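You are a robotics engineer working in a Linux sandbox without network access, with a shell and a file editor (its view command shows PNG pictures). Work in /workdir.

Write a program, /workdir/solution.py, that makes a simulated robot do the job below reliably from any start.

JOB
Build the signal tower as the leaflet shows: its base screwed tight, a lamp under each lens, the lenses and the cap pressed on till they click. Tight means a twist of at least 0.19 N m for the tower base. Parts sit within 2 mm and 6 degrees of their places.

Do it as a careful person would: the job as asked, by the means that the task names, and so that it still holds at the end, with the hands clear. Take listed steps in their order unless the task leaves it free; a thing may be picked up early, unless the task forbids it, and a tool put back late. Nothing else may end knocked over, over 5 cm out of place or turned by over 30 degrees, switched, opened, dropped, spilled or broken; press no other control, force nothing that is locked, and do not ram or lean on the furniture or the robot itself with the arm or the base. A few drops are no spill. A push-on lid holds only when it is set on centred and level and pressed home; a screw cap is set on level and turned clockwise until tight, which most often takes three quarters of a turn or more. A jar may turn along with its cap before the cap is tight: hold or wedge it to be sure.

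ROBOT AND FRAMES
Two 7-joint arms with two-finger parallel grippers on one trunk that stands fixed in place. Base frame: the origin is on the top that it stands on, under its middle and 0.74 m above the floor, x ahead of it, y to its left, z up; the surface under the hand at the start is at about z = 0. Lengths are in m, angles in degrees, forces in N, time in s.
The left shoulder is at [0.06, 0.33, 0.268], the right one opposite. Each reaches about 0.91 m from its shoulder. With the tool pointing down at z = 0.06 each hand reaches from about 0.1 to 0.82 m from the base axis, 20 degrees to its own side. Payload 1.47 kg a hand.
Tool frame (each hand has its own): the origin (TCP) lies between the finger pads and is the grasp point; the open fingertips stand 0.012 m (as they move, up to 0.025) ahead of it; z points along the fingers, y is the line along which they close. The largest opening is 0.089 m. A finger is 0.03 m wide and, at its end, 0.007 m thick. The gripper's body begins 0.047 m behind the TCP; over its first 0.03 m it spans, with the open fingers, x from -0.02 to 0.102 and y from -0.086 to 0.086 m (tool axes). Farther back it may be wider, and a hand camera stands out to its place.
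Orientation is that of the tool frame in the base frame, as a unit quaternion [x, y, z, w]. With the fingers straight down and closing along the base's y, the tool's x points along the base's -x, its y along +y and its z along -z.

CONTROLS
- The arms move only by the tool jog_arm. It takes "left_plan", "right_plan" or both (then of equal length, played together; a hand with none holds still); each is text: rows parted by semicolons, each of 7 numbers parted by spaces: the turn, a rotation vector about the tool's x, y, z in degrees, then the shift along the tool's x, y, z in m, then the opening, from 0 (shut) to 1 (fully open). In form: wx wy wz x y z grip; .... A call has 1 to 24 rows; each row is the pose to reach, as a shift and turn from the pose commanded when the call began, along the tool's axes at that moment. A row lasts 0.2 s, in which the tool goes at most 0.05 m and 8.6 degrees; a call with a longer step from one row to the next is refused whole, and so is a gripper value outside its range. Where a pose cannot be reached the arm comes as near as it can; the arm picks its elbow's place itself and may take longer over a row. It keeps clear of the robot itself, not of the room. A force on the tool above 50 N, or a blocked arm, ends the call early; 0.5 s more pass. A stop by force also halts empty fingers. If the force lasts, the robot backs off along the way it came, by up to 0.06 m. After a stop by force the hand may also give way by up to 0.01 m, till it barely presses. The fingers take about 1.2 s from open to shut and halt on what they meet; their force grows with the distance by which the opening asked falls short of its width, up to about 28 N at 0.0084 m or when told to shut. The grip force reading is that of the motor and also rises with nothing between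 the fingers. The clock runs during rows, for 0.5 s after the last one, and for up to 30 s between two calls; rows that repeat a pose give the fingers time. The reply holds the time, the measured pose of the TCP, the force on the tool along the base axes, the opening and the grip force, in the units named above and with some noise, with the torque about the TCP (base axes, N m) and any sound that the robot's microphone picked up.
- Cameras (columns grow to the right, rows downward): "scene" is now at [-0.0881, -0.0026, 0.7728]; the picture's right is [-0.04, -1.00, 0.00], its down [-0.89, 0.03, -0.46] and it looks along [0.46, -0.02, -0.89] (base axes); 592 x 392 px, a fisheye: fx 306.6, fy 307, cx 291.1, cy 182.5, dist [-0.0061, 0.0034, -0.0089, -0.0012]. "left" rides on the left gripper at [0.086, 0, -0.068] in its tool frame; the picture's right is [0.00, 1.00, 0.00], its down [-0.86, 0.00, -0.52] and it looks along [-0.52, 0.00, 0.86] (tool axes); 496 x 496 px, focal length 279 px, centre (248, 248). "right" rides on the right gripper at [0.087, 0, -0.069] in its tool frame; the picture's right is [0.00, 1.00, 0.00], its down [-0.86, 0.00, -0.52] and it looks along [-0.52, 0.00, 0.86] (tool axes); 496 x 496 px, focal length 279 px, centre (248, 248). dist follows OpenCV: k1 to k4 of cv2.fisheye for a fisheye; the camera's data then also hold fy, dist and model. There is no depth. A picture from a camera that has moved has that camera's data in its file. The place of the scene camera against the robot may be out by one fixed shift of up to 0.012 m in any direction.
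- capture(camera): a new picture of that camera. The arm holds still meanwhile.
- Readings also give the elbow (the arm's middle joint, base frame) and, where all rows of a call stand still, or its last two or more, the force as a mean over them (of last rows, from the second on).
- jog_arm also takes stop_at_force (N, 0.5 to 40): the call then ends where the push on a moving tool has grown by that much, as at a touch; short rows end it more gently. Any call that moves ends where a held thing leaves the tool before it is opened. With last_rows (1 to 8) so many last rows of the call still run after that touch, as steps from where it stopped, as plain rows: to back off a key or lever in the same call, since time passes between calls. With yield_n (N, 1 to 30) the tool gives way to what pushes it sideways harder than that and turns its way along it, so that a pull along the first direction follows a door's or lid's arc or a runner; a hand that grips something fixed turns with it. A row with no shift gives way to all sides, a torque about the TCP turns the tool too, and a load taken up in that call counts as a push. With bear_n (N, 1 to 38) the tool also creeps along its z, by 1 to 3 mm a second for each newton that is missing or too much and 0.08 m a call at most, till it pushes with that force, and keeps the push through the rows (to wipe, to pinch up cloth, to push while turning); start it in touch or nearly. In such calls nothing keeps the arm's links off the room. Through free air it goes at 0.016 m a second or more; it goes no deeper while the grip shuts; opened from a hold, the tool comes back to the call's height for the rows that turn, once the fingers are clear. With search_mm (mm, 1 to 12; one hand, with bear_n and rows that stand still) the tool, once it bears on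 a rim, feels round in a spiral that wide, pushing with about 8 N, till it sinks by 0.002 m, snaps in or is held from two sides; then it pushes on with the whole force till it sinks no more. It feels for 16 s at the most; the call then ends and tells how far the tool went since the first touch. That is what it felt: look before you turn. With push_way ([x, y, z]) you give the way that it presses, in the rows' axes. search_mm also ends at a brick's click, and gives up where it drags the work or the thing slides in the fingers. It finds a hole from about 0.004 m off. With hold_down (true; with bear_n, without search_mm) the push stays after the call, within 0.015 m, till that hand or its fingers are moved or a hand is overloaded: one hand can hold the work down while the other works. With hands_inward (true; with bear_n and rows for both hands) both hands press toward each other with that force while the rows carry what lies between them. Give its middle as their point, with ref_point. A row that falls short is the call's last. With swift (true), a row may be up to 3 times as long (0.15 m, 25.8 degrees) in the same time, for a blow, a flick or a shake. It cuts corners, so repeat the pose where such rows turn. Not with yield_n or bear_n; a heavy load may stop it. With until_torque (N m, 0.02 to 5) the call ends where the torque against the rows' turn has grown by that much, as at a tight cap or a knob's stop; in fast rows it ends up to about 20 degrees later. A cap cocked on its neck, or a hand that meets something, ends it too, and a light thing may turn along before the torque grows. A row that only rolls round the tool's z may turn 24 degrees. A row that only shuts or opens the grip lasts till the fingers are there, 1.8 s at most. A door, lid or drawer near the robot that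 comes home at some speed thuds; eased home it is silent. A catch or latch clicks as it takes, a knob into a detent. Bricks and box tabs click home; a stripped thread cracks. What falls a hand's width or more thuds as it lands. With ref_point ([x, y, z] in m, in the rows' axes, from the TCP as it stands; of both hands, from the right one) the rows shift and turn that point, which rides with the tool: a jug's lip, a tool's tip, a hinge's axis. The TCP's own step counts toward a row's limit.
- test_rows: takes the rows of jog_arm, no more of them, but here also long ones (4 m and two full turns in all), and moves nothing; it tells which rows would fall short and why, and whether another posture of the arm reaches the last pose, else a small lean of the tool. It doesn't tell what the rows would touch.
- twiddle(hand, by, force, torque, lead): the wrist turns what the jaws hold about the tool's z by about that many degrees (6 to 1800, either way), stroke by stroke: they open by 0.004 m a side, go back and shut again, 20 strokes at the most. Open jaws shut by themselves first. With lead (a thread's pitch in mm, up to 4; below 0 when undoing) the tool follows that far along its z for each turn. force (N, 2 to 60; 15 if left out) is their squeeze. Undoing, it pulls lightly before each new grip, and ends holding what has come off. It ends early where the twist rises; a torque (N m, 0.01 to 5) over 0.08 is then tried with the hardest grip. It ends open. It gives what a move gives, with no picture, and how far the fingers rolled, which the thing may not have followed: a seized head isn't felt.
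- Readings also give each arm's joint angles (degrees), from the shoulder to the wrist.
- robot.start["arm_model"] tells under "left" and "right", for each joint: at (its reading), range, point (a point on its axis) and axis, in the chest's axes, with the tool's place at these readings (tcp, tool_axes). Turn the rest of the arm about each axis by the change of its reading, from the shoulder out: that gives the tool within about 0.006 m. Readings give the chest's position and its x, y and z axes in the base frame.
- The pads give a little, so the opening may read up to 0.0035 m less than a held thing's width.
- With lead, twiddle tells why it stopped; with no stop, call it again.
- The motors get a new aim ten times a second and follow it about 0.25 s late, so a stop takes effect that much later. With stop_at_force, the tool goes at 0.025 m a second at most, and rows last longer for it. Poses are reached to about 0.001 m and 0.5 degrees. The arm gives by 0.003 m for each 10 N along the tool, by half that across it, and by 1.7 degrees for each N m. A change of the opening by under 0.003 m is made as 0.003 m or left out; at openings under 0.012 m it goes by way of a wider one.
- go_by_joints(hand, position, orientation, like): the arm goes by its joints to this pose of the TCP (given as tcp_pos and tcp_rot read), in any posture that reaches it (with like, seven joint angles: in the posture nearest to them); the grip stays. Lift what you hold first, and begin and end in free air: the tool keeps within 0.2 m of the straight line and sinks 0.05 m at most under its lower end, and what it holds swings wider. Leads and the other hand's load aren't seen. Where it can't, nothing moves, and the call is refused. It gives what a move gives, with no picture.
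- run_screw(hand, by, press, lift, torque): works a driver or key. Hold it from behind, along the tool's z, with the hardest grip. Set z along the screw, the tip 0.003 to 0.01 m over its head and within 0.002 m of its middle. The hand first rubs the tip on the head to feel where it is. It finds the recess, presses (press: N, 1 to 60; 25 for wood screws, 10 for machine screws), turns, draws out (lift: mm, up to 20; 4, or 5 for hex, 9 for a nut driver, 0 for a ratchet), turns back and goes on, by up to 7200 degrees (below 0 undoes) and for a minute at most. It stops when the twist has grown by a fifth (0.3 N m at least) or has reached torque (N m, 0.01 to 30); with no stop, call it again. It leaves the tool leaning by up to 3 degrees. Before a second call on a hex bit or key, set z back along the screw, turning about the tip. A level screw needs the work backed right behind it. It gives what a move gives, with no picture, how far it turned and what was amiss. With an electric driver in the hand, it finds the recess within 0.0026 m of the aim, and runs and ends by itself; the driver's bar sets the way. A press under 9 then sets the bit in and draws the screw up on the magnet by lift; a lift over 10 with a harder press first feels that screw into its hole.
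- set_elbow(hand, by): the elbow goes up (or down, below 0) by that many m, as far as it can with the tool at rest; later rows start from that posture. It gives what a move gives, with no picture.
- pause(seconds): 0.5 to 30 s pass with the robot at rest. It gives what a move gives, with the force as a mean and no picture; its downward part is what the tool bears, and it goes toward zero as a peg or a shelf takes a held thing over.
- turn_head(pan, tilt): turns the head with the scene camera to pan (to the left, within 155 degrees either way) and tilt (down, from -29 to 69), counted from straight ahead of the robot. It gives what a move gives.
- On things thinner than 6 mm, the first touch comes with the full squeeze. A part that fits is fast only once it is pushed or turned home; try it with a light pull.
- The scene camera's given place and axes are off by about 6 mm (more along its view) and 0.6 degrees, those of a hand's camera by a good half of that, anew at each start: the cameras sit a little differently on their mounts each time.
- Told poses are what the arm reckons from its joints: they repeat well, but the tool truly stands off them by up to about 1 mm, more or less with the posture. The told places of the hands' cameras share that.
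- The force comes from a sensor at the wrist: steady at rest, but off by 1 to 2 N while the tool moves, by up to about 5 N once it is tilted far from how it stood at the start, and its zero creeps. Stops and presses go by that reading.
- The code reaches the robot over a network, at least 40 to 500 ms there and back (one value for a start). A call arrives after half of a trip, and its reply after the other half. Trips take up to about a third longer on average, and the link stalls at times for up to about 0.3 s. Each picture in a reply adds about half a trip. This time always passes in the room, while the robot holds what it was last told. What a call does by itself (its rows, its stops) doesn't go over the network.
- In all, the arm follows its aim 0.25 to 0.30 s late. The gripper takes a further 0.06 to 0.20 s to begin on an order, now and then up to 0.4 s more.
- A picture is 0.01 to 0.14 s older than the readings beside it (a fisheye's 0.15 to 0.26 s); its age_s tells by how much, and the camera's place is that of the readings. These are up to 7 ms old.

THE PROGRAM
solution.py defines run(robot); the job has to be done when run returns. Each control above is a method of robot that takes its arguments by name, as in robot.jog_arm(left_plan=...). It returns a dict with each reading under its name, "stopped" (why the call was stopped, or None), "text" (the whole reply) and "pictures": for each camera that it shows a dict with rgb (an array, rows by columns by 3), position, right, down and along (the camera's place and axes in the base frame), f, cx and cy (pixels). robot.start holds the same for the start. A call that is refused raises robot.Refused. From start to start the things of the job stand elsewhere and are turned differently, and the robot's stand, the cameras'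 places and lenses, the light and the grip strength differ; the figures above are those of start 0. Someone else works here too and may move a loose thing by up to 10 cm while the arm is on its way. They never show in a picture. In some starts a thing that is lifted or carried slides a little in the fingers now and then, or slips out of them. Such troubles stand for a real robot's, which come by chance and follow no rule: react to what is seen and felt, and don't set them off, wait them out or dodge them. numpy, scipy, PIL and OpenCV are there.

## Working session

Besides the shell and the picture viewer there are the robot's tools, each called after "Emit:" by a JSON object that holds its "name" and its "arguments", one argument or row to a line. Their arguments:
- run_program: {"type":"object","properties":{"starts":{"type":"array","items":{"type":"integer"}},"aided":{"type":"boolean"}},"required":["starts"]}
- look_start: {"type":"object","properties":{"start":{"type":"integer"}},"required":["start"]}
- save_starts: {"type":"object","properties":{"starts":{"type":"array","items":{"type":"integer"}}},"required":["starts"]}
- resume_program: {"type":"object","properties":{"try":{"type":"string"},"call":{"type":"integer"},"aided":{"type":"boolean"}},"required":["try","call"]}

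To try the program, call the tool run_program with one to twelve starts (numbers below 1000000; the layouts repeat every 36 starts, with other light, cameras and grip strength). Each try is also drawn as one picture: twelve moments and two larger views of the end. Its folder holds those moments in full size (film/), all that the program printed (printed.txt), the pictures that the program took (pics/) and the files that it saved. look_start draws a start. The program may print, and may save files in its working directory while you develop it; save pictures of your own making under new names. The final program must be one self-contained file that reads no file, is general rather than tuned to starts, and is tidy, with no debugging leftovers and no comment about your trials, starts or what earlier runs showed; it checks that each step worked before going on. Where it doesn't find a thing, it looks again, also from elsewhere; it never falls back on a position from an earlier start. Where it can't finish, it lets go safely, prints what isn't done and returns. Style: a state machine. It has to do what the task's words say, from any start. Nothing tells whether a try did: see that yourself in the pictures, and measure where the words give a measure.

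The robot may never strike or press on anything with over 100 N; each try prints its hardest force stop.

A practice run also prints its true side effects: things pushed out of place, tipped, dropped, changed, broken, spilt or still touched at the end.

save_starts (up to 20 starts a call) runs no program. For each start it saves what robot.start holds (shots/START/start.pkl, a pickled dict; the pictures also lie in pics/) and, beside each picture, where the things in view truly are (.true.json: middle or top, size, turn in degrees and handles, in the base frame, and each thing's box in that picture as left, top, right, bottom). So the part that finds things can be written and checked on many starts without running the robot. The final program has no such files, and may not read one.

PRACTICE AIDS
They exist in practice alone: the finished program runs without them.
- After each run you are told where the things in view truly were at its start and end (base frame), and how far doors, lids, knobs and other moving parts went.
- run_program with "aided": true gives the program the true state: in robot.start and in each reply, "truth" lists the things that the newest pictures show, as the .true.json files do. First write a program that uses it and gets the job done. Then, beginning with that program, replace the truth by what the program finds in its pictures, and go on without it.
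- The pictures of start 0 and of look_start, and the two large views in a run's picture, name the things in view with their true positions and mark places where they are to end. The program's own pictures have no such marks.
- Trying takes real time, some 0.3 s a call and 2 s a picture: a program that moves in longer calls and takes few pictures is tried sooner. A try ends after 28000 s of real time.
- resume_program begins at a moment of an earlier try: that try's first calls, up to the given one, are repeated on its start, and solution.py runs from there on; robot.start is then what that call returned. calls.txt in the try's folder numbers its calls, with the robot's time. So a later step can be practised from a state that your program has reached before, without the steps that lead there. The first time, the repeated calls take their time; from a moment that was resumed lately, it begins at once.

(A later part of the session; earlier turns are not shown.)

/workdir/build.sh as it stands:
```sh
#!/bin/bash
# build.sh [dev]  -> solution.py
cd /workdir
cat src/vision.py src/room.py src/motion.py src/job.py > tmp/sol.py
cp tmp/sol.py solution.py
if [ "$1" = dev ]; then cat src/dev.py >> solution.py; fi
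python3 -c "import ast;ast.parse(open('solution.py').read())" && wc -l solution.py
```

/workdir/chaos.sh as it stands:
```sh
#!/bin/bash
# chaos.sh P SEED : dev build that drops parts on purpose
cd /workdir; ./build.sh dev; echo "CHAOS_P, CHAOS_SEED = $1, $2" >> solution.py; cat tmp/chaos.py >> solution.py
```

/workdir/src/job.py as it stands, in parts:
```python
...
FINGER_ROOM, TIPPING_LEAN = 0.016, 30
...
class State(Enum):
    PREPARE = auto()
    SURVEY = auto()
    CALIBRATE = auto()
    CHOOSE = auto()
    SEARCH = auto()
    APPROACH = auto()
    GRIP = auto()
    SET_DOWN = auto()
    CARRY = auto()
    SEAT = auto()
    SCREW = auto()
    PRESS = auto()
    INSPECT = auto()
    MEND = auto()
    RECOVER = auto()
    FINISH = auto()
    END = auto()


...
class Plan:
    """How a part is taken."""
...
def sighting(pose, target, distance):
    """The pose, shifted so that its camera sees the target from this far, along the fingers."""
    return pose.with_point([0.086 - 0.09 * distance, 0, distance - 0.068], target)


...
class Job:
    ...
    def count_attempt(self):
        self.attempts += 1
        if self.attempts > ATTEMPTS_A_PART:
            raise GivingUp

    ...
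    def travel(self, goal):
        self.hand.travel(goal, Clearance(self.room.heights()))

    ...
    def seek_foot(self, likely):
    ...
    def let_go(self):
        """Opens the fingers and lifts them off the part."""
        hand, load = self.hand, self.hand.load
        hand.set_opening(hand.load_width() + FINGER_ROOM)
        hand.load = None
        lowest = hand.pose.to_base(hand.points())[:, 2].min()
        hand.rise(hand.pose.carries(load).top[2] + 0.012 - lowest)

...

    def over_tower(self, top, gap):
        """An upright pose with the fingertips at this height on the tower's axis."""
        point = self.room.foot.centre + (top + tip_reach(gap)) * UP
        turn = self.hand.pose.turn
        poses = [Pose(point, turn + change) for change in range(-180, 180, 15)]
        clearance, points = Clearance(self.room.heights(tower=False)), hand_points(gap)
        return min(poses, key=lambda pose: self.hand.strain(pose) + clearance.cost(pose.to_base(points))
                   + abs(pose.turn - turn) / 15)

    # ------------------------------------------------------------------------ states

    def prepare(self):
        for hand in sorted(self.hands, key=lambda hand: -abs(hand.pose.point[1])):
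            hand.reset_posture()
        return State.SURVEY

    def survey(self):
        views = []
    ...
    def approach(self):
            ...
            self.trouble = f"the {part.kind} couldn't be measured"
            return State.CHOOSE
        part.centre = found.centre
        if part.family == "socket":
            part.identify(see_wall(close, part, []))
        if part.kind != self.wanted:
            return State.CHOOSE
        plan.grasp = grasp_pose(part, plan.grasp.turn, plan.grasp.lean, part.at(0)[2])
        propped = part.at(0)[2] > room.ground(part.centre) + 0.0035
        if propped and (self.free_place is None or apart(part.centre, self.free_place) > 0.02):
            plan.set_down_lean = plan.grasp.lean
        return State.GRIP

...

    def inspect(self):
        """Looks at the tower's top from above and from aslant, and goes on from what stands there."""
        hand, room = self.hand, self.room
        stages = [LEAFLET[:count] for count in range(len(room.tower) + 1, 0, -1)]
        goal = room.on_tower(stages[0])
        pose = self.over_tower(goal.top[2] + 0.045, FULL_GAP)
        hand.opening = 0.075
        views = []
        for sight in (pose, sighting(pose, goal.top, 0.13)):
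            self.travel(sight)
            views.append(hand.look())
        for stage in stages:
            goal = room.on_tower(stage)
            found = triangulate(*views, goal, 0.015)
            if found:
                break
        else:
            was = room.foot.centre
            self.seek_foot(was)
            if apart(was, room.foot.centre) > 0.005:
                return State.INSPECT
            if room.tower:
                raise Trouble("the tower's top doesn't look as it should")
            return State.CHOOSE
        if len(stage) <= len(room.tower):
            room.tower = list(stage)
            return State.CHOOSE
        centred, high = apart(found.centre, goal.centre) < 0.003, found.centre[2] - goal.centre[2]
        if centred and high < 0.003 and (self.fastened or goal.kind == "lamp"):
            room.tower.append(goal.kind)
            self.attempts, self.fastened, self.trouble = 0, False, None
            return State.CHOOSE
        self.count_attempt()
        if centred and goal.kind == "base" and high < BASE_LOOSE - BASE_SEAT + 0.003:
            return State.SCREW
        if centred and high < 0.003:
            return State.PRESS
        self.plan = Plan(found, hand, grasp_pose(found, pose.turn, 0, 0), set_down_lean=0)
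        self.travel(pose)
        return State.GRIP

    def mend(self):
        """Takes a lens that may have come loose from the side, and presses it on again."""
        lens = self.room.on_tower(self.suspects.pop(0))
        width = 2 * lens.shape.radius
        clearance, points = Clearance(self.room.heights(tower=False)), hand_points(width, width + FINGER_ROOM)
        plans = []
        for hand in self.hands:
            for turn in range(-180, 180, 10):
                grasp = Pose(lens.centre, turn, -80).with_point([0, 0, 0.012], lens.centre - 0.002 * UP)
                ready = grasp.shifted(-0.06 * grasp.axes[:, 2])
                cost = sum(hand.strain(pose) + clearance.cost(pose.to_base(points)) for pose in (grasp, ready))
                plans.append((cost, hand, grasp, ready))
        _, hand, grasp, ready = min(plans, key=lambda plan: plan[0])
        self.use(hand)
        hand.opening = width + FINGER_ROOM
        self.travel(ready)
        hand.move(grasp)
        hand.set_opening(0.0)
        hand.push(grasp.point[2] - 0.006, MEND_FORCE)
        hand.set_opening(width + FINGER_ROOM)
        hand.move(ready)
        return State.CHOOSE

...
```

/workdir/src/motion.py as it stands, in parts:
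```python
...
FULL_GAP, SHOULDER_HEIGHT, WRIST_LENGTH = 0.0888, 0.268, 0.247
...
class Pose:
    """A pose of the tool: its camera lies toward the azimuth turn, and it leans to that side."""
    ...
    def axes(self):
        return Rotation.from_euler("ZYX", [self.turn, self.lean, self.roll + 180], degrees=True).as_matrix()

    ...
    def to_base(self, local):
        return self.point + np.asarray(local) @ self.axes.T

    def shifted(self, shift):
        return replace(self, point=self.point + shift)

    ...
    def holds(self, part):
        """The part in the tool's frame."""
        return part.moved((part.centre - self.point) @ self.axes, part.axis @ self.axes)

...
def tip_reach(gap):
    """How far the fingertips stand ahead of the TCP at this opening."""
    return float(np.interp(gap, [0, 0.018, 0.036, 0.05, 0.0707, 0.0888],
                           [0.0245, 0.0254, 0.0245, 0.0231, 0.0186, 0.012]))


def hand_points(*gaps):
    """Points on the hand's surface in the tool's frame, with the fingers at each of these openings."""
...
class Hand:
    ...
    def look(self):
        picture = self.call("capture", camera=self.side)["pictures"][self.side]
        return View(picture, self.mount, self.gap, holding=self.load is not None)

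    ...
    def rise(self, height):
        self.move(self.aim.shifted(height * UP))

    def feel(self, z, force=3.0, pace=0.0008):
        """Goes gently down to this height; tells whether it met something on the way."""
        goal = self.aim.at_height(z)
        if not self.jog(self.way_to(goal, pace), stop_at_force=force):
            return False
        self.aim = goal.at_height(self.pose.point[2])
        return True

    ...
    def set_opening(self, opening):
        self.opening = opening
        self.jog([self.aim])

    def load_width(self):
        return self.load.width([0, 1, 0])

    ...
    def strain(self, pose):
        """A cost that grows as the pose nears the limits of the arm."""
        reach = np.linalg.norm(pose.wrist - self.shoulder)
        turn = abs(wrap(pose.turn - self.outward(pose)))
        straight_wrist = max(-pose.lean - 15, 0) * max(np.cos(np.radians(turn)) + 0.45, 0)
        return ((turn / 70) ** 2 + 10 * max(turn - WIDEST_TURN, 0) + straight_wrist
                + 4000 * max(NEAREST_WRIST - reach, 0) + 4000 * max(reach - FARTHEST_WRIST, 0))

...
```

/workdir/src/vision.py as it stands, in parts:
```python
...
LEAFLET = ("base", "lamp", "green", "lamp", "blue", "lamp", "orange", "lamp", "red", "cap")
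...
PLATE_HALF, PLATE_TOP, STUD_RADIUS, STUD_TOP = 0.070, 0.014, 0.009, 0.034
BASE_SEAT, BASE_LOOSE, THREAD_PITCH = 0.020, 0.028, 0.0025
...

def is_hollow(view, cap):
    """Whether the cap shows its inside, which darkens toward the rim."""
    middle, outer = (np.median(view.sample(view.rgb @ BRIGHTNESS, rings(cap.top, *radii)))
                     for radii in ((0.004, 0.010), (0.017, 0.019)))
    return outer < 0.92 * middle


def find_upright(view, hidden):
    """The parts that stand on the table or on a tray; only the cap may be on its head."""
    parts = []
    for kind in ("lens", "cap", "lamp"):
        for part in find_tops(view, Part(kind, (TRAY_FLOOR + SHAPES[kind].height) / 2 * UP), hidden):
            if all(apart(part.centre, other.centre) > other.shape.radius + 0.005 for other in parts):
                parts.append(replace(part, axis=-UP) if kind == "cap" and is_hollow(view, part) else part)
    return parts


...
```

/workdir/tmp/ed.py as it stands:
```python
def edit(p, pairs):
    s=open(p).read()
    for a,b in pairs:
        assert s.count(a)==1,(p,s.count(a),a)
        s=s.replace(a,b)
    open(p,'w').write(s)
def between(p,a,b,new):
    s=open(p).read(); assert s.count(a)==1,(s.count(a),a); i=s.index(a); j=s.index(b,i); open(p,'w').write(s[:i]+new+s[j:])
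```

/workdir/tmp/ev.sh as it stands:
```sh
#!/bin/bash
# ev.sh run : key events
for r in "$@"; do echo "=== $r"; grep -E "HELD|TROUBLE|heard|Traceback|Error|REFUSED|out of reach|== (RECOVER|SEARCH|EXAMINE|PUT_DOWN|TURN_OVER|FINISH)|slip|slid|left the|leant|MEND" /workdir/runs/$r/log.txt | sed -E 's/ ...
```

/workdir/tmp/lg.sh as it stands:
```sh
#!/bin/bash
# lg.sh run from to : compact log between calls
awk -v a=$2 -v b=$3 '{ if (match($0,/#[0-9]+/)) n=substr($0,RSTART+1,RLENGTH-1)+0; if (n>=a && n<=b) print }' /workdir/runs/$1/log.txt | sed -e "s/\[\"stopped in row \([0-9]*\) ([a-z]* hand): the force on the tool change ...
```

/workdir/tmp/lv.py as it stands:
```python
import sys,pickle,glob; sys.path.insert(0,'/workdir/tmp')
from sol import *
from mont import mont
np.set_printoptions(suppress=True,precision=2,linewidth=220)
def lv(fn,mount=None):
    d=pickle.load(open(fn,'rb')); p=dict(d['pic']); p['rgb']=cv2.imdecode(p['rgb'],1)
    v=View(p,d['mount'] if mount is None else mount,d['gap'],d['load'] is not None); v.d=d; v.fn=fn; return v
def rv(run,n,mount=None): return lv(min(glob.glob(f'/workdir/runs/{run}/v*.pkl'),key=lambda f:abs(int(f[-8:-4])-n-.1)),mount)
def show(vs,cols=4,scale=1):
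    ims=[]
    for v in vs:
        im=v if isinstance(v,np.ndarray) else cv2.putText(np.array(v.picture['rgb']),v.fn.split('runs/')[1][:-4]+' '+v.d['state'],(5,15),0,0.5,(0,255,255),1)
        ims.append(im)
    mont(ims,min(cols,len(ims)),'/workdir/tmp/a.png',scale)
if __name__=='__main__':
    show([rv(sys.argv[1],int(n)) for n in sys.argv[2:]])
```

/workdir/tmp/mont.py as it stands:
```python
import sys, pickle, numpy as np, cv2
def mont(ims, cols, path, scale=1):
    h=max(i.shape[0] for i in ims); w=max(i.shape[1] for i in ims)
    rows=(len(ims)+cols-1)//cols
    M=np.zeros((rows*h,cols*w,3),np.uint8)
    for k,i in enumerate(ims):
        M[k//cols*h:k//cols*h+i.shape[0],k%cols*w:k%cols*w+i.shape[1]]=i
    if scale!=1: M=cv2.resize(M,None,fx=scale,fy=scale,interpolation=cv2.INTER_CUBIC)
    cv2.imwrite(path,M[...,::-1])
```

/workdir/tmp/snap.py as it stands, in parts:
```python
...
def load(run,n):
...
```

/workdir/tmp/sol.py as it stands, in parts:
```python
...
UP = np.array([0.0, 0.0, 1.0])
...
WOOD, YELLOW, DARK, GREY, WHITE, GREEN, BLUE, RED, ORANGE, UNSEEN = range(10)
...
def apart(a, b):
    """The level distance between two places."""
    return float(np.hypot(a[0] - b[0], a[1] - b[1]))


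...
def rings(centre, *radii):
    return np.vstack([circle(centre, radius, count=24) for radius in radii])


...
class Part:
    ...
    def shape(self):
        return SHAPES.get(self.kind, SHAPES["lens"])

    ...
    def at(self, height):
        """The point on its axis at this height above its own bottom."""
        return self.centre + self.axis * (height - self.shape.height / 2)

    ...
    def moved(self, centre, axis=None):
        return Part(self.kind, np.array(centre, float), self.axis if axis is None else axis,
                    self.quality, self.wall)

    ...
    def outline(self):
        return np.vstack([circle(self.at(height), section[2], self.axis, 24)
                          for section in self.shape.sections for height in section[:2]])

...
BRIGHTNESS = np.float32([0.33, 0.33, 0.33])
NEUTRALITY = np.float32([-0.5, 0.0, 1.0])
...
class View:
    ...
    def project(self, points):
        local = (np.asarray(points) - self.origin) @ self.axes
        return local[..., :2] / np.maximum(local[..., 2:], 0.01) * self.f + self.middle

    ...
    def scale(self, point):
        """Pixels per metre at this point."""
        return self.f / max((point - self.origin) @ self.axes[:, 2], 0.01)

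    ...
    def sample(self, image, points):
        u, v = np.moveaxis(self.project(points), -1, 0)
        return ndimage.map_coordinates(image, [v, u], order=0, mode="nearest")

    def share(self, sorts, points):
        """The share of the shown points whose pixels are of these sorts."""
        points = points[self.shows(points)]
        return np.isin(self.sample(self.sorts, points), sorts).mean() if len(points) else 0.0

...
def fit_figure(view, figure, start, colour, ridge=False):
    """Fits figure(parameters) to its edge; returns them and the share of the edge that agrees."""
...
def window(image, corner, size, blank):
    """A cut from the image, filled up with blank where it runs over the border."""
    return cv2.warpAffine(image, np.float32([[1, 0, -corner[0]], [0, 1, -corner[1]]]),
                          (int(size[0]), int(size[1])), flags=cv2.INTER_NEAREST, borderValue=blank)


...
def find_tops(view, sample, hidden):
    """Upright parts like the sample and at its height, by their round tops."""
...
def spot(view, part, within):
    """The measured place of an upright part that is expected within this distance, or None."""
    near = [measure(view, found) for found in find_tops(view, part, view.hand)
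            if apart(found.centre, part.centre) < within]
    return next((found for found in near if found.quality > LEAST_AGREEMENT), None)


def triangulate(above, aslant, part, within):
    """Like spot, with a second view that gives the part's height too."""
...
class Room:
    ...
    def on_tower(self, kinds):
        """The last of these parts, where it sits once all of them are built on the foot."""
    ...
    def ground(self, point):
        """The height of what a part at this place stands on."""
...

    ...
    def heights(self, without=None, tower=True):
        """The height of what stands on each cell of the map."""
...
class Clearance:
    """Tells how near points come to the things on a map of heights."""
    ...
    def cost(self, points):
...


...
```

View /workdir/tmp/a.png

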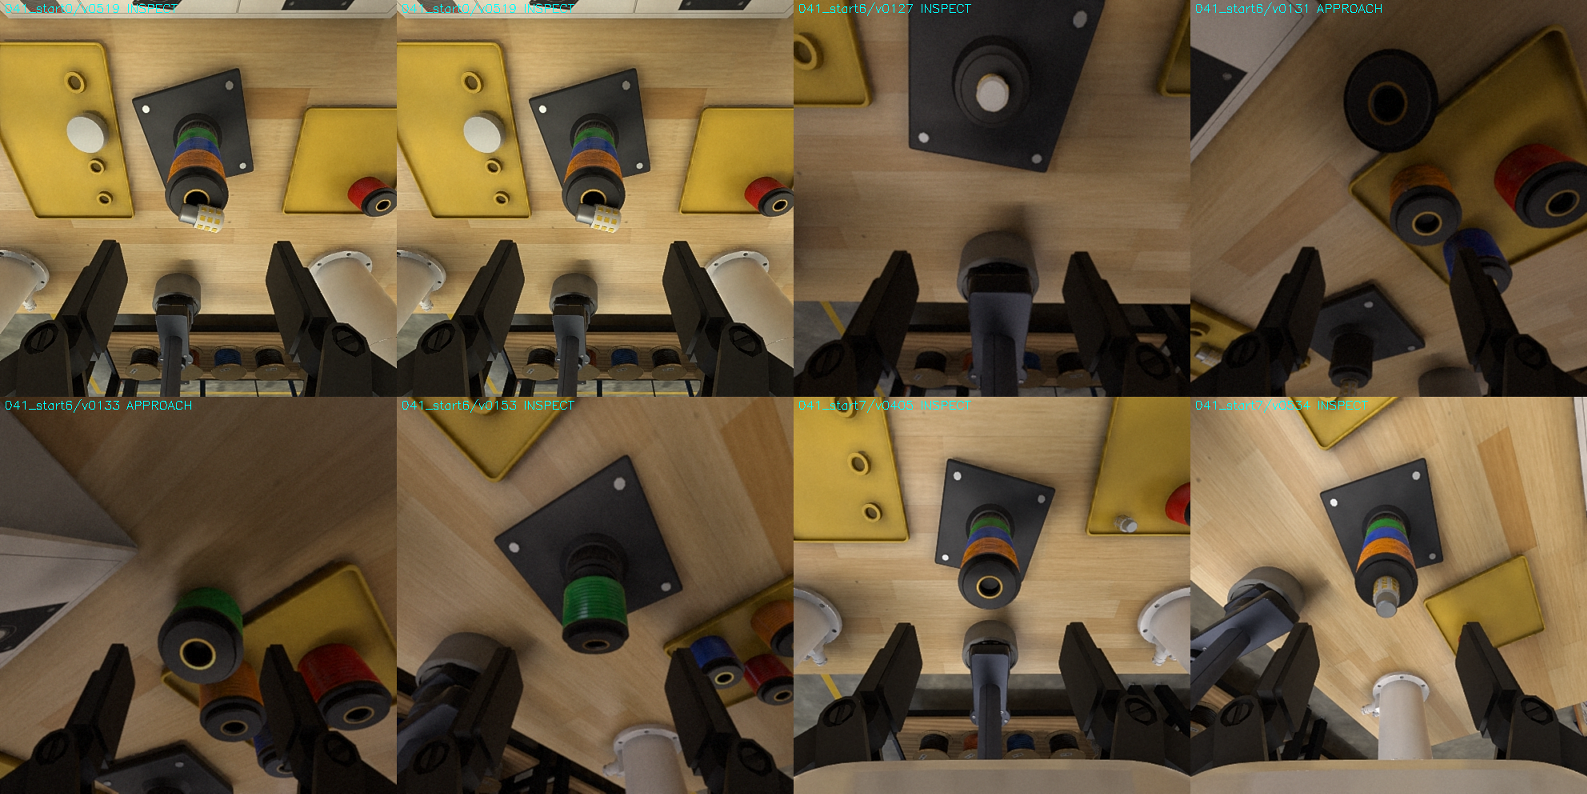

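```bash
cd /workdir && grep -E "part lamp|== (APPROACH|SEARCH)" runs/041_start7/log.txt | tail -5; cd tmp; cat > t29.py <<'E'
from lv import *
import snap,os,time
from multiprocessing import Pool
KN={'tower cap':'cap','tower base':'base','green lens':'green','blue lens':'blue','red lens':'red','orange lens':'orange','plug-in lamp':'lamp'}
def one(run):
    out=[]
    for f in sorted(glob.glob(f'/workdir/runs/{run}/s*_GRIP.bin')):
        n=int(os.path.basename(f)[1:5]); job=snap.load(run,n); part=job.plan.part if job.plan else getattr(job,'part',None)
        if not part or not part.upright: continue
        vs=sorted(x for x in glob.glob(f'/workdir/runs/{run}/v*.pkl') if int(x[-8:-4])<=n)[-2:]
        a,b=lv(vs[0]),lv(vs[1])
        if b.d['state']!='APPROACH': continue
        g=job.room.ground(part.centre); p=part.moved(np.r_[part.centre[:2],g+part.shape.height/2])
        found=triangulate(a,b,p,.012)
        t=min([t for t in b.d['truth']+a.d['truth'] if t['name'] in KN],key=lambda t:apart(t['centre'],part.centre))
        if found: out.append((part.family,run,n,t['tilt'],found.quality,(found.at(0)[2]-g)*1000,spot(a,p,.012).quality))
    return out
if __name__=='__main__':
    with Pool(2) as p: R=sum(p.map(one,sys.argv[1:]),[])
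    for fam in ('socket','lamp','cap'):
        x=np.array([r[4:] for r in R if r[0]==fam and r[3]<5]); print(fam,len(x),'q2',np.percentile(x[:,0],[0,2,10,50]),'dz',np.percentile(x[:,1],[0,2,50,98,100]),'q1',np.percentile(x[:,2],[0,2,10,50]))
    for r in R:
        if r[3]>=5: print(r[:4],np.array(r[4:]))
E
export OMP_NUM_THREADS=1; python3 t29.py $(ls ../runs | grep -E "^(03[678]|041)_")
```

```text
== SEARCH lamp #407
== APPROACH lamp #409
   part lamp [ 225.6 -180.9   19.7] [0. 0. 1.] cost 5 lean 0 down None -> GRIP
== APPROACH lamp #512
   part lamp [360.6  -1.   14.7] [0. 0. 1.] cost 3 lean 0 down None -> GRIP
socket 167 q2 [0.5 1.  1.  1. ] dz [-0.88 -0.77 -0.19  0.71  7.69] q1 [1. 1. 1. 1.]
lamp 138 q2 [0.56 0.6  0.62 0.79] dz [-1.27 -0.98  0.08  1.66  2.09] q1 [0.67 0.71 0.82 0.96]
cap 24 q2 [0.51 0.56 0.72 0.88] dz [-1.34 -1.34 -0.65  0.43  0.65] q1 [0.62 0.67 0.81 0.87]
('socket', '038_start7', 134, 13) [0.65 3.2  1.  ]
('socket', '038_start7', 246, 14) [0.57 8.15 1.  ]
('lamp', '041_start0', 432, 180) [0.58 4.57 0.57]
('lamp', '041_start1', 239, 12) [ 0.64 -0.37  0.97]
('socket', '041_start5', 64, 18) [0.62 3.81 1.  ]
('socket', '041_start5', 82, 16) [0.64 7.7  1.  ]
('socket', '041_start5', 100, 15) [0.64 5.13 1.  ]
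('socket', '041_start6', 133, 14) [0.58 2.25 1.  ]
('lamp', '041_start7', 413, 180) [ 0.5  -0.27  0.96]
('lamp', '041_start7', 516, 180) [ 0.53 -1.33  0.99]
```

```bash
cd /workdir/tmp && cat > t30.py <<'E'
from lv import *
import snap,os
ims=[]
L=[('041_start0',432),('041_start7',413),('041_start7',516),('041_start1',239)]
for run in ('041_start3','037_start49','037_start61','037_start69'):
    L+=[(run,int(os.path.basename(f)[1:5])) for f in sorted(glob.glob(f'/workdir/runs/{run}/s*_GRIP.bin'))[1:2]]
for k in (0,1):
  for run,n in L:
    job=snap.load(run,n); part=job.plan.part if job.plan else job.part
    v=lv(sorted(x for x in glob.glob(f'/workdir/runs/{run}/v*.pkl') if int(x[-8:-4])<=n)[-2+k])
    px=np.round(v.project(part.centre)).astype(int); rad=int(0.028*v.scale(part.centre))
    ims.append(cv2.resize(window(np.array(v.picture['rgb']),px-rad,(2*rad,2*rad),0),(190,190),interpolation=cv2.INTER_CUBIC))
mont(ims,8,'a.png',1)
E
python3 t30.py
```

```text
(no output)
```

View /workdir/tmp/a.png

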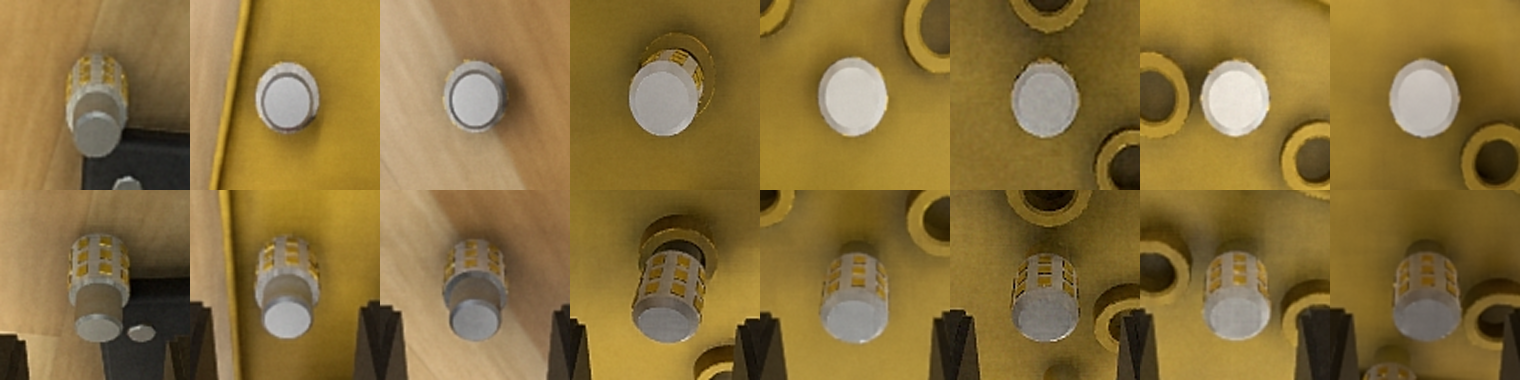

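```bash
cd /workdir/tmp && cat > t31.py <<'E'
from lv import *
import snap,os,time
from multiprocessing import Pool
def one(run):
    out=[]
    for f in sorted(glob.glob(f'/workdir/runs/{run}/s*_GRIP.bin')):
        n=int(os.path.basename(f)[1:5]); job=snap.load(run,n); part=job.plan.part if job.plan else getattr(job,'part',None)
        if not part or not part.upright or part.kind!='lamp': continue
        vs=sorted(x for x in glob.glob(f'/workdir/runs/{run}/v*.pkl') if int(x[-8:-4])<=n)[-2:]
        a,b=lv(vs[0]),lv(vs[1])
        if b.d['state']!='APPROACH': continue
        t=min([t for t in b.d['truth']+a.d['truth'] if 'plug' in t['name']],key=lambda t:apart(t['centre'],part.centre))
        ways=b.axes[:,:2].T
        q=[fit_figure(b,lambda v:part.moved(part.centre+v@ways,ax).outline(),np.zeros(2),NEUTRALITY)[1] for ax in (UP,-UP)]
        # sides of the top
        pts=np.array([part.at(z)+s*r*b.axes[:,0] for z in (.029,.030,.031) for s in (1,-1) for r in (.0075,.008)])
        sh=b.share((GREY,WHITE),pts)
        out.append((run,n,t['tilt'],part.quality,q[0],q[1],sh))
    return out
if __name__=='__main__':
    with Pool(2) as p: R=sum(p.map(one,sys.argv[1:]),[])
    x=np.array([r[3:] for r in R if r[2]<5]); print(len(x),'inv-up',np.percentile(x[:,2]-x[:,1],[0,50,90,98,100]),'share',np.percentile(x[:,3],[0,2,10,50]))
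    for r in R:
        if r[2]>=5: print(r[:3],np.array(r[3:]))
E
export OMP_NUM_THREADS=1; python3 t31.py $(ls ../runs | grep -E "^(03[678]|041)_")
```

```text
138 inv-up [-0.29 -0.15  0.    0.06  0.12] share [0.   0.46 0.58 1.  ]
('041_start0', 432, 180) [0.79 0.28 0.4  0.  ]
('041_start1', 239, 12) [0.97 0.5  0.42 0.58]
('041_start7', 413, 180) [0.99 0.51 0.72 0.  ]
('041_start7', 516, 180) [0.87 0.56 0.61 0.  ]
```

```bash
cd /workdir/tmp && python3 - <<'E'
s=open('t31.py').read()
s=s.replace("sh=b.share((GREY,WHITE),pts)","sh=np.median(b.sample(b.paleness,pts))-np.median(b.sample(b.paleness,rings(part.top,.002,.004)))")
s=s.replace("if r[2]>=5:","if r[2]>=5 or r[6]<-.12:")
open('t31.py','w').write(s)
E
export OMP_NUM_THREADS=1; python3 t31.py $(ls ../runs | grep -E "^(03[678]|041)_")
```

```text
138 inv-up [-0.29 -0.15  0.    0.06  0.12] share [-0.23 -0.17 -0.14 -0.08]
('036_start47', 223, 0) [ 0.99  0.57  0.33 -0.16]
('036_start53', 226, 0) [ 0.99  0.61  0.38 -0.16]
('036_start54', 304, 0) [ 0.96  0.35  0.39 -0.14]
('036_start57', 154, 0) [ 0.96  0.47  0.36 -0.15]
('036_start57', 222, 0) [ 0.97  0.46  0.43 -0.23]
('036_start62', 222, 0) [ 0.97  0.43  0.39 -0.13]
('036_start65', 150, 0) [ 0.96  0.51  0.33 -0.13]
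('037_start37', 218, 0) [ 0.99  0.46  0.43 -0.13]
('037_start66', 153, 0) [ 0.99  0.54  0.32 -0.15]
('037_start67', 213, 0) [ 0.99  0.5   0.36 -0.14]
('037_start69', 158, 0) [ 0.97  0.39  0.38 -0.14]
('037_start70', 76, 0) [ 0.98  0.5   0.4  -0.15]
('037_start70', 143, 0) [ 0.99  0.71  0.46 -0.14]
('038_start1', 128, 0) [ 0.99  0.58  0.46 -0.12]
('038_start1', 195, 0) [ 0.99  0.6   0.5  -0.15]
('038_start5', 277, 0) [ 0.99  0.49  0.38 -0.13]
('038_start6', 103, 0) [ 0.99  0.56  0.35 -0.15]
('038_start6', 123, 0) [ 0.99  0.6   0.39 -0.14]
('038_start7', 175, 0) [ 0.99  0.54  0.43 -0.15]
('038_start7', 321, 0) [ 0.96  0.35  0.39 -0.17]
('041_start0', 228, 0) [ 0.99  0.65  0.47 -0.17]
('041_start0', 432, 180) [ 0.79  0.28  0.4  -0.21]
('041_start1', 239, 12) [ 0.97  0.5   0.42 -0.17]
('041_start3', 151, 0) [ 0.97  0.43  0.38 -0.13]
('041_start5', 152, 0) [ 0.99  0.57  0.35 -0.15]
('041_start7', 84, 0) [ 0.99  0.51  0.36 -0.17]
('041_start7', 274, 0) [ 0.99  0.65  0.49 -0.18]
('041_start7', 413, 180) [ 0.99  0.51  0.72 -0.58]
('041_start7', 516, 180) [ 0.87  0.56  0.61 -0.31]
```

```bash
cd /workdir/tmp && cat > t32.py <<'E'
from lv import *
import snap,os,time
from multiprocessing import Pool
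def one(run):
    out=[]
    for f in sorted(glob.glob(f'/workdir/runs/{run}/v*.pkl')):
        d=pickle.load(open(f,'rb'))
        if d['state'] not in('SURVEY','SEARCH','APPROACH'): continue
        T=[t for t in d['truth'] if 'plug' in t['name']]
        if not T: continue
        v=lv(f)
        for p in find_tops(v,Part('lamp',.018*UP),v.hand):
            t=min(T,key=lambda t:apart(t['centre'],p.centre))
            if apart(t['centre'],p.centre)>.012: continue
            g=v.rgb@BRIGHTNESS
            mid=np.median(v.sample(g,rings(p.top,.002,.004)))
            ring=np.median(v.sample(g,rings(p.top,.006,.0065,.007,.0075)).reshape(4,-1).min(axis=0))
            out.append((run,f[-8:-4],t['tilt'],v.scale(p.top),apart(v.origin,p.top)/(v.origin[2]-.03),ring/mid))
    return out
if __name__=='__main__':
    with Pool(2) as p: R=sum(p.map(one,sys.argv[1:]),[])
    for lo,hi in ((0,1100),(1100,1700),(1700,9000)):
        x=np.array([r[3:] for r in R if r[2]<5 and lo<r[3]<hi]); print(len(x),np.percentile(x[:,2],[0,1,10,50]))
    for r in R:
        if r[2]>=5 or r[5]<.7: print(r[:3],np.array(r[3:]))
E
export OMP_NUM_THREADS=1; python3 t32.py $(ls ../runs | grep -E "^(03[7]|041)_") | tail -30
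```

```text
246 [0.81 0.81 0.86 0.92]
26 [0.76 0.76 0.82 0.9 ]
188 [0.73 0.78 0.86 0.93]
('041_start0', '0313', 180) [2051.41    0.55    0.68]
('041_start0', '0373', 180) [889.61   0.23   0.67]
('041_start0', '0380', 180) [740.62   0.57   0.71]
('041_start0', '0385', 180) [800.06   0.29   0.55]
('041_start0', '0387', 180) [800.08   0.29   0.57]
('041_start0', '0389', 180) [953.07   0.34   0.46]
('041_start0', '0430', 180) [1628.89    0.53    0.94]
('041_start0', '0468', 180) [745.32   0.57   0.67]
('041_start1', '0119', 13) [2458.89    0.68    0.98]
('041_start1', '0237', 12) [2440.91    0.09    0.95]
('041_start1', '0239', 12) [2119.2     0.83    0.87]
('041_start7', '0411', 180) [2326.4     0.07    0.61]
('041_start7', '0514', 180) [2419.41    0.05    0.57]
```

```bash
cd /workdir && PYTHONPATH=tmp python3 - <<'E'
from ed import *
v='src/vision.py'; p='src/job.py'
between(v,'def is_hollow(','def find_upright(','''def on_its_head(view, part):
    """Whether the cap shows its inside, or a lamp its plug; either has a dark ring."""
    if part.family == "socket":
        return False
    radii, darkest = ((0.018,), 0.92) if part.kind == "cap" else ((0.006, 0.0065, 0.007, 0.0075), 0.68)
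    grey = view.rgb @ BRIGHTNESS
    middle = view.sample(grey, rings(part.top, 0.2 * part.shape.radius, 0.4 * part.shape.radius))
    ring = np.min([view.sample(grey, rings(part.top, radius)) for radius in radii], axis=0)
    return np.median(ring) < darkest * np.median(middle)


''')
edit(v,[('''    """The parts that stand on the table or on a tray; only the cap may be on its head."""''','''    """The parts that stand on the table or on a tray and show a round top."""'''),
('if kind == "cap" and is_hollow(view, part) else part','if on_its_head(view, part) else part')])
edit(p,[('''        propped = part.at(0)[2] > room.ground(part.centre) + 0.0035
''','''        propped = (part.at(0)[2] > room.ground(part.centre) + 0.0035
                   or (part.family == "socket" and found.quality < 0.8))
'''),
('''    MEND = auto()
''','''    CLEAR = auto()
    MEND = auto()
'''),
("hand.set_opening(hand.load_width() + FINGER_ROOM)","hand.set_opening(max(hand.load_width(), hand.gap) + FINGER_ROOM)"),
])
between(p,'    def over_tower(','    # ------------------------------------------------------------------------ states','''    def over_tower(self, top, gap, change=0):
        """An upright pose with the fingertips at this height on the tower's axis, turned by about change."""
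        point, turn = self.room.foot.centre + (top + tip_reach(gap)) * UP, self.hand.pose.turn + change
        clearance, points = Clearance(self.room.heights(tower=False)), hand_points(gap)
        return min((Pose(point, turn + more) for more in range(-180, 180, 15)), key=lambda pose:
                   self.hand.strain(pose) + clearance.cost(pose.to_base(points)) + abs(pose.turn - turn) / 15)

    def measure_tower(self):
        """The parts that the tower's top stands for, and the last one as measured; no parts if it is unclear."""
        stages = [LEAFLET[:count] for count in range(len(self.room.tower) + 1, 0, -1)]
        top = self.room.on_tower(stages[0]).top
        self.hand.opening = 0.075
        for change in (0, 70, -140):
            pose, views = self.over_tower(top[2] + 0.045, FULL_GAP, change), []
            for sight in (pose, sighting(pose, top, 0.13)):
                self.travel(sight)
                views.append(self.hand.look())
            for stage in stages:
                found = triangulate(*views, self.room.on_tower(stage), 0.015)
                if found:
                    return stage, found
        return (), None

''')
between(p,'    def inspect(','    def mend(','''    def inspect(self):
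        """Looks at the tower's top from above and from aslant, and goes on from what stands there."""
        room = self.room
        stage, found = self.measure_tower()
        if not stage:
            self.count_attempt()
            was = room.foot.centre
            self.seek_foot(was)
            return State.INSPECT if apart(was, room.foot.centre) > 0.005 else State.CLEAR
        if len(stage) <= len(room.tower):
            room.tower = list(stage)
            return State.CHOOSE
        goal = room.on_tower(stage)
        centred, high = apart(found.centre, goal.centre) < 0.003, found.centre[2] - goal.centre[2]
        if centred and high < 0.003 and (self.fastened or goal.kind == "lamp"):
            room.tower.append(goal.kind)
            self.attempts, self.fastened, self.trouble = 0, False, None
            return State.CHOOSE
        self.count_attempt()
        if centred and goal.kind == "base" and high < BASE_LOOSE - BASE_SEAT + 0.003:
            return State.SCREW
        return State.PRESS if centred and high < 0.003 else State.CLEAR

    def clear(self):
        """Takes off whatever sits amiss on the last socket."""
        hand, room = self.hand, self.room
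        self.trouble = "something sat amiss on the tower"
        sockets = [kind for kind in room.tower if kind != "lamp"]
        floor = room.on_tower(sockets).top[2] if sockets else STUD_TOP
        pose = self.over_tower(floor + 0.002, 0.018)
        hand.opening = FULL_GAP
        self.travel(pose.shifted(0.05 * UP))
        hand.feel(pose.point[2], 5, 0.003)
        hand.set_opening(0.0)
        part = Part(self.wanted if hand.gap > 0.04 else "lamp", room.foot.centre + floor * UP)
        if hand.gap > 0.008:
            hand.load = hand.pose.holds(part.moved(part.top))
        hand.rise(0.035)
        self.plan, self.fastened = Plan(part, hand, pose, set_down_lean=0), False
        return State.SET_DOWN if hand.load else State.CHOOSE

''')
E
./chaos.sh 0.45 0; grep -n "hand.load is not None\|load is None" src/*.py | wc -l
```

```text
1870 solution.py
2
```

```bash
cd /workdir && cat resume.sh; ls runs/041_start0/s05[0-3]*; ls runs/041_start6/s01[45]*; ls runs/041_start7/s05[0-4]*; ./resume.sh 041_start6 151; head -3 runs/041_start6/calls.txt | cut -c1-150; sed -n 151,152p runs/041_start6/calls.txt | cut -c1-150
```

```text
#!/bin/bash
# resume.sh RUN CALL [experiment.py] : dev build that goes on from the snapshot at that call
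cd /workdir; ./build.sh dev
f=$(ls -t runs/$1/s$(printf %04d $2)_*.bin | head -1); echo $f
echo "SNAP = '$(base64 -w0 $f)'" >> solution.py
[ -n "$3" ] && cat $3 >> solution.py
true
runs/041_start0/s0503_GRIP.bin
runs/041_start0/s0507_CARRY.bin
runs/041_start0/s0509_SEAT.bin
runs/041_start0/s0512_RECOVER.bin
runs/041_start0/s0516_INSPECT.bin
runs/041_start0/s0523_RECOVER.bin
runs/041_start0/s0527_INSPECT.bin
runs/041_start0/s0533_RECOVER.bin
runs/041_start0/s0537_INSPECT.bin
runs/041_start6/s0146_PRESS.bin
runs/041_start6/s0151_INSPECT.bin
runs/041_start6/s0157_RECOVER.bin
runs/041_start7/s0502_RECOVER.bin
runs/041_start7/s0504_SET_DOWN.bin
runs/041_start7/s0508_INSPECT.bin
runs/041_start7/s0512_APPROACH.bin
runs/041_start7/s0516_GRIP.bin
runs/041_start7/s0520_CARRY.bin
runs/041_start7/s0522_SEAT.bin
runs/041_start7/s0532_INSPECT.bin
runs/041_start7/s0538_RECOVER.bin
runs/041_start7/s0542_INSPECT.bin
runs/041_start7/s0548_RECOVER.bin
1870 solution.py
runs/041_start6/s0151_INSPECT.bin
1 1.7 s jog_arm
2 5.5 s go_by_joints
3 6.4 s jog_arm
151 374.1 s jog_arm
152 376.0 s jog_arm
```

Emit:
{"name": "resume_program", "arguments": {
  "try": "041_start6",
  "call": 151,
  "aided": true
}}

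```text
start 6: the program ran to its end; ended at 972 s after 341 calls; force stops 0; side effects: none; picture: runs/042_start6/film.png
truly, at the start (base frame, m): weighted tower foot middle [0.215, 0.008, 0.017], turned 79.0 degrees; plug-in lamp middle [0.232, 0.204, 0.02], turned 89.0 degrees; plug-in lamp middle [0.319, 0.17, 0.02], turned 115.0 degrees; plug-in lamp middle [0.36, 0.31, 0.016], turned -82.0 degrees; plug-in lamp middle [0.343, 0.232, 0.02], turned -123.0 degrees; tower base middle [0.268, 0.257, 0.024], turned -109.0 degrees; green lens middle [0.415, -0.221, 0.022], turned -160.0 degrees; blue lens middle [0.25, -0.179, 0.026], turned 90.0 degrees; orange lens middle [0.332, -0.179, 0.026], turned 90.0 degrees; red lens middle [0.291, -0.254, 0.026], turned -29.0 degrees; tower cap middle [0.399, 0.251, 0.014], turned 91.0 degrees; box of terminals middle [0.748, 0.265, 0.165], turned -89.0 degrees; box of crimp lugs middle [0.738, 0.417, 0.16], turned -91.0 degrees; lamp tray middle [0.321, 0.2, 0.007], turned -90.0 degrees; signal tower leaflet middle [0.564, 0.002, 0.133], turned -91.0 degrees; box of wood screws middle [0.733, 0.126, 0.17], turned -91.0 degrees
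truly, at the end (base frame, m): weighted tower foot middle [0.215, 0.008, 0.017], turned 79.0 degrees; tower base middle [0.215, 0.008, 0.04], turned -171.0 degrees; green lens middle [0.215, 0.008, 0.076], turned -68.0 degrees; blue lens middle [0.215, 0.008, 0.114], turned 170.0 degrees; orange lens middle [0.215, 0.008, 0.152], turned 111.0 degrees; red lens middle [0.215, 0.008, 0.191], turned -28.0 degrees; tower cap middle [0.215, 0.008, 0.217], turned 101.0 degrees; orange work t-shirt middle [0.273, 0.519, 0.04], its own corners (two of the hem, then the upper outer ends) [[0.151, 0.522, 0.002], [0.282, 0.531, 0.002], [0.175, 0.406, 0.009], [0.187, 0.583, 0.001]], the middle of its top edge [0.388, 0.493, 0.005], 14% lying open; lens tray middle [0.291, -0.22, 0.006], turned -90.0 degrees; lamp tray middle [0.321, 0.2, 0.007], turned -90.0 degrees
The tower is built.
calls 492 time 972.1
```

```bash
cd /workdir && tmp/ev.sh 042_start6 | grep -v "HELD\|snap\|FINISH" | head; ./resume.sh 041_start0 516
```

```text
=== 042_start6
1870 solution.py
runs/041_start0/s0516_INSPECT.bin
```

Emit:
{"name": "resume_program", "arguments": {
  "try": "041_start0",
  "call": 516,
  "aided": true
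}}

```text
start 0: the program ran to its end; ended at 1649 s after 182 calls; force stops 0; side effects: none; picture: runs/043_start0/film.png
truly, at the start (base frame, m): weighted tower foot middle [0.337, -0.044, 0.017], turned -162.0 degrees; plug-in lamp middle [0.237, 0.108, 0.02], turned -90.0 degrees; plug-in lamp middle [0.279, 0.094, 0.02], turned -110.0 degrees; plug-in lamp middle [0.421, 0.224, 0.02], turned 151.0 degrees; plug-in lamp middle [0.293, 0.216, 0.02], turned 57.0 degrees; tower base middle [0.233, 0.191, 0.024], turned -155.0 degrees; green lens middle [0.414, -0.286, 0.022], turned 57.0 degrees; blue lens middle [0.25, -0.229, 0.026], turned 90.0 degrees; orange lens middle [0.321, -0.251, 0.026], turned 10.0 degrees; red lens middle [0.25, -0.311, 0.026], turned 90.0 degrees; tower cap middle [0.344, 0.105, 0.016], turned -103.0 degrees; signal tower leaflet middle [0.564, -0.045, 0.133], turned -90.0 degrees; box of wood screws middle [0.733, 0.076, 0.17], turned -91.0 degrees; lamp tray middle [0.321, 0.15, 0.007], turned -90.0 degrees; lens tray middle [0.291, -0.27, 0.006], turned -90.0 degrees; box of terminals middle [0.748, -0.219, 0.215], turned -90.0 degrees
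truly, at the end (base frame, m): weighted tower foot middle [0.336, -0.043, 0.017], turned -165.0 degrees; tower base middle [0.336, -0.043, 0.04], turned 168.0 degrees; green lens middle [0.336, -0.043, 0.076], turned -37.0 degrees; blue lens middle [0.336, -0.043, 0.114], turned 158.0 degrees; orange lens middle [0.336, -0.043, 0.152], turned 19.0 degrees; red lens middle [0.336, -0.043, 0.191], turned 98.0 degrees; tower cap middle [0.336, -0.043, 0.217], turned -103.0 degrees; orange work t-shirt middle [0.273, 0.469, 0.04], its own corners (two of the hem, then the upper outer ends) [[0.151, 0.472, 0.002], [0.282, 0.481, 0.002], [0.175, 0.356, 0.009], [0.187, 0.533, 0.001]], the middle of its top edge [0.388, 0.443, 0.005], 14% lying open; lens tray middle [0.291, -0.27, 0.006], turned -90.0 degrees; lamp tray middle [0.321, 0.15, 0.007], turned -90.0 degrees
#557 SET_DOWN 7: the left arm fell short
The tower is built.
calls 698 time 1648.9
```

```bash
cd /workdir && ./resume.sh 041_start7 532
```

```text
1870 solution.py
runs/041_start7/s0532_INSPECT.bin
```

Emit:
{"name": "resume_program", "arguments": {
  "try": "041_start7",
  "call": 532,
  "aided": true
}}

```text
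start 7: the program ran to its end; ended at 1473 s after 166 calls; force stops 0; side effects: none; picture: runs/044_start7/film.png
truly, at the start (base frame, m): weighted tower foot middle [0.216, 0.0, 0.017], turned 166.0 degrees; plug-in lamp middle [0.254, 0.188, 0.02], turned -93.0 degrees; plug-in lamp middle [0.308, 0.177, 0.02], turned -37.0 degrees; plug-in lamp middle [0.407, 0.292, 0.016], turned 98.0 degrees; plug-in lamp middle [0.415, 0.233, 0.02], turned -111.0 degrees; tower base middle [0.143, 0.232, 0.02], turned -92.0 degrees; green lens middle [0.431, -0.286, 0.022], turned -83.0 degrees; blue lens middle [0.25, -0.179, 0.026], turned 90.0 degrees; orange lens middle [0.332, -0.179, 0.026], turned 90.0 degrees; red lens middle [0.25, -0.261, 0.026], turned 90.0 degrees; tower cap middle [0.403, 0.162, 0.016], turned -4.0 degrees; signal tower leaflet middle [0.561, -0.01, 0.133], turned -90.0 degrees; lens tray middle [0.291, -0.22, 0.006], turned -90.0 degrees; lamp tray middle [0.321, 0.2, 0.007], turned -90.0 degrees; box of terminals middle [0.748, -0.169, 0.215], turned -90.0 degrees; box of crimp lugs middle [0.738, -0.015, 0.2], turned -91.0 degrees
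truly, at the end (base frame, m): weighted tower foot middle [0.216, 0.0, 0.017], turned 166.0 degrees; tower base middle [0.216, 0.0, 0.04], turned -98.0 degrees; green lens middle [0.216, 0.0, 0.076], turned -125.0 degrees; blue lens middle [0.216, 0.0, 0.114], turned 178.0 degrees; orange lens middle [0.216, 0.0, 0.152], turned 103.0 degrees; red lens middle [0.216, 0.0, 0.191], turned 150.0 degrees; tower cap middle [0.216, 0.0, 0.217], turned -45.0 degrees; orange work t-shirt middle [0.273, 0.519, 0.04], its own corners (two of the hem, then the upper outer ends) [[0.151, 0.522, 0.002], [0.282, 0.531, 0.002], [0.175, 0.406, 0.009], [0.187, 0.583, 0.001]], the middle of its top edge [0.388, 0.493, 0.005], 14% lying open; lens tray middle [0.291, -0.22, 0.006], turned -90.0 degrees; lamp tray middle [0.321, 0.2, 0.007], turned -90.0 degrees
The tower is built.
calls 698 time 1472.8
```

```bash
cd /workdir && tmp/lg.sh 043_start0 545 572 230 | grep -v "look"
```

```text
 parts [('red', [250, -309, 26], 'U', 0.98), ('cap', [345, 107, 14], 'U', 0.97), ('lamp', [186, -30, 9], 'L-144', 0.81)]
 part lamp [185.7 -30.3 9. ] [-0.8 -0.6 0. ] cost 37 lean 30 down -60 -> CHOOSE
== CHOOSE lamp #545
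== APPROACH lamp #545
 #546 t1326 jog r r18 p[ 300.3 -400.8 339.2] y0 l-0 F[-0.1 -0.6 0.2] Tz0.02 g34.4 [15, -49, -19, 135, -14, 92, 2] 
 #547 t1330 jog l r20 p[141.2 30.7 80.3] y-54 l0 F[ 0.1 -0.5 -0.2] Tz-0.02 g34.4 [16, -29, 64, 158, 40, 44, -8] 
 #549 t1336 jog l r16 p[171.6 -39.5 58.9] y-140 l30 F[ 0.9 -1.2 -0.4] Tz0.09 g34.4 [-36, -27, 120, 132, -2, 51, -55] 
 part lamp [183.7 -30.4 9. ] [-0.8 -0.6 0. ] cost 30 lean 30 down -60 -> GRIP
== GRIP lamp #549
 #550 t1338 jog l r3 p[171.6 -39.6 58.9] y-140 l30 F[ 0.6 -1.3 -0.6] Tz0.09 g34.4 
 #551 t1340 jog l r10 {5} p[171.7 -39.6 31.8] y-140 l30 F[ 0.8 -1.4 -0.2] Tz0.11 g34.4 [-39, -31, 124, 132, 1, 47, -56] 
 #552 t1342 jog l r1 p[171.7 -39.6 31.6] y-140 l30 F[ 0.7 -1.4 -0.3] Tz0.10 g17.6 
 #553 t1344 jog l r3 p[172.2 -39.7 51.4] y-140 l30 F[ 1. -1.5 -0.6] Tz0.10 g17.6 
== SET_DOWN lamp #553
 #554 t1351 jog l r24 p[170.8 -82.2 419.7] y-36 l-29 F[-0.2 -0.1 -0.1] Tz-0.01 g17.6 [8, -50, 48, 117, 28, 72, 15] 
 #555 t1356 jog l r19 p[ 169.9 -102.9 196.1] y17 l-59 F[ 1.1 -1.9 0.1] Tz0.26 g17.6 [76, 18, 27, 113, -55, 93, 140] ['left hand out of reach, approached as far as the arm can: row 13 (row 13: the arm would meet the other arm; shor
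 #556 t1357 jog l r7 p[ 169.9 -102.9 196.6] y17 l-59 F[ 0.9 -1.7 0.5] Tz0.23 g17.6 [76, 18, 27, 113, -55, 93, 140] ['left hand out of reach, approached as far as the arm can: row 1 (row 1: the arm would meet the other arm; short b
 #557 t1358 jog l r7 p[ 169.9 -102.9 196.6] y17 l-59 F[ 1. -1.8 0.4] Tz0.24 g17.6 [76, 18, 27, 113, -55, 93, 140] ['left hand out of reach, approached as far as the arm can: row 1 (row 1: the arm would meet the other arm; short by
!! TROUBLE the left arm fell short
== RECOVER lamp #557
 #558 t1359 jog l r3 p[ 170. -102.9 196.6] y17 l-59 F[ 0.8 -1.5 0.2] Tz0.19 g17.6 
 #559 t1360 jog l r24 {3.0} p[ 170. -102.9 196.6] y17 l-59 F[ 0.8 -1.7 0.2] Tz0.22 g17.6 [76, 18, 27, 113, -55, 93, 140] ['left hand out of reach, approached as far as the arm can: row 1 (row 1: the arm would meet the other arm; s
 #560 t1362 jog l r24 {3.0} p[ 169.9 -102.9 196.6] y17 l-59 F[ 0.9 -1.7 0.5] Tz0.22 g17.6 [76, 18, 27, 113, -55, 93, 140] ['left hand out of reach, approached as far as the arm can: row 1 (row 1: the arm would meet the other arm; 
 #561 t1363 jog l r11 {3.0} p[ 169.9 -102.9 196.6] y17 l-59 F[ 0.8 -1.6 0.5] Tz0.21 g17.6 [76, 18, 27, 113, -55, 93, 140] ['left hand out of reach, approached as far as the arm can: row 1 (row 1: the arm would meet the other arm; 
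 #562 t1364 jog l r1 p[ 170. -103. 196.5] y17 l-59 F[ 0.8 -2. 0.3] Tz0.25 g33.3 ['heard: thud']
 #563 t1368 jog l r12 p[ 170.3 -101.7 536. ] y17 l-58 F[ 0.9 -1.6 -0.1] Tz0.21 g33.3 [81, 12, 30, 69, -64, 126, 101] 
 #564 t1370 go_ l r1 p[300.1 400. 339.9] y-0 l-0 F[-0.2 0.1 -0.3] Tz-0.02 g33.3 [23, -51, -23, 135, -18, 94, 6] 
== INSPECT lamp #564
 #565 t1376 jog l r20 p[337.7 -42.5 253.8] y0 l-0 F[ 0.4 -0.2 -0.5] Tz-0.02 g75.2 [37, -2, 16, 115, 1, 67, 53] 
 #567 t1379 jog l r7 p[263.2 -42.2 258.7] y0 l-0 F[ 0.4 -0.5 -0.4] Tz-0.01 g75.2 [40, -10, 20, 122, 4, 67, 58] 
 found ('orange', array([336.2, -44.1, 152.3])) axis [336.9 -42.2 0. ] -> CHOOSE
== CHOOSE lamp #568
== SEARCH lamp #568
 #569 t1385 jog l r20 p[300.4 400.2 340. ] y0 l-0 F[ 0.3 -0.2 -0.5] Tz-0.01 g75.2 [27, -52, -25, 134, -19, 95, 9] 
 #570 t1389 jog r r14 p[ 143.9 -148.6 305.8] y60 l-8 F[-0.3 -1. 0.3] Tz0.03 g34.4 [44, -68, 11, 151, 12, 88, -10] 
 parts [('cap', [345, 107, 14], 'U', 0.97), ('red', [249, -309, 26], 'U', 0.74), ('lamp', [238, -235, 13], 'L104', 1.05)]
== CHOOSE lamp #571
== APPROACH lamp #571
 #572 t1394 jog r r14 p[ 255.5 -304.5 113.4] y104 l-0 F[-0.1 -0.7 0.4] Tz0.03 g48.3 [36, -62, -36, 176, -34, 66, -71] 
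```

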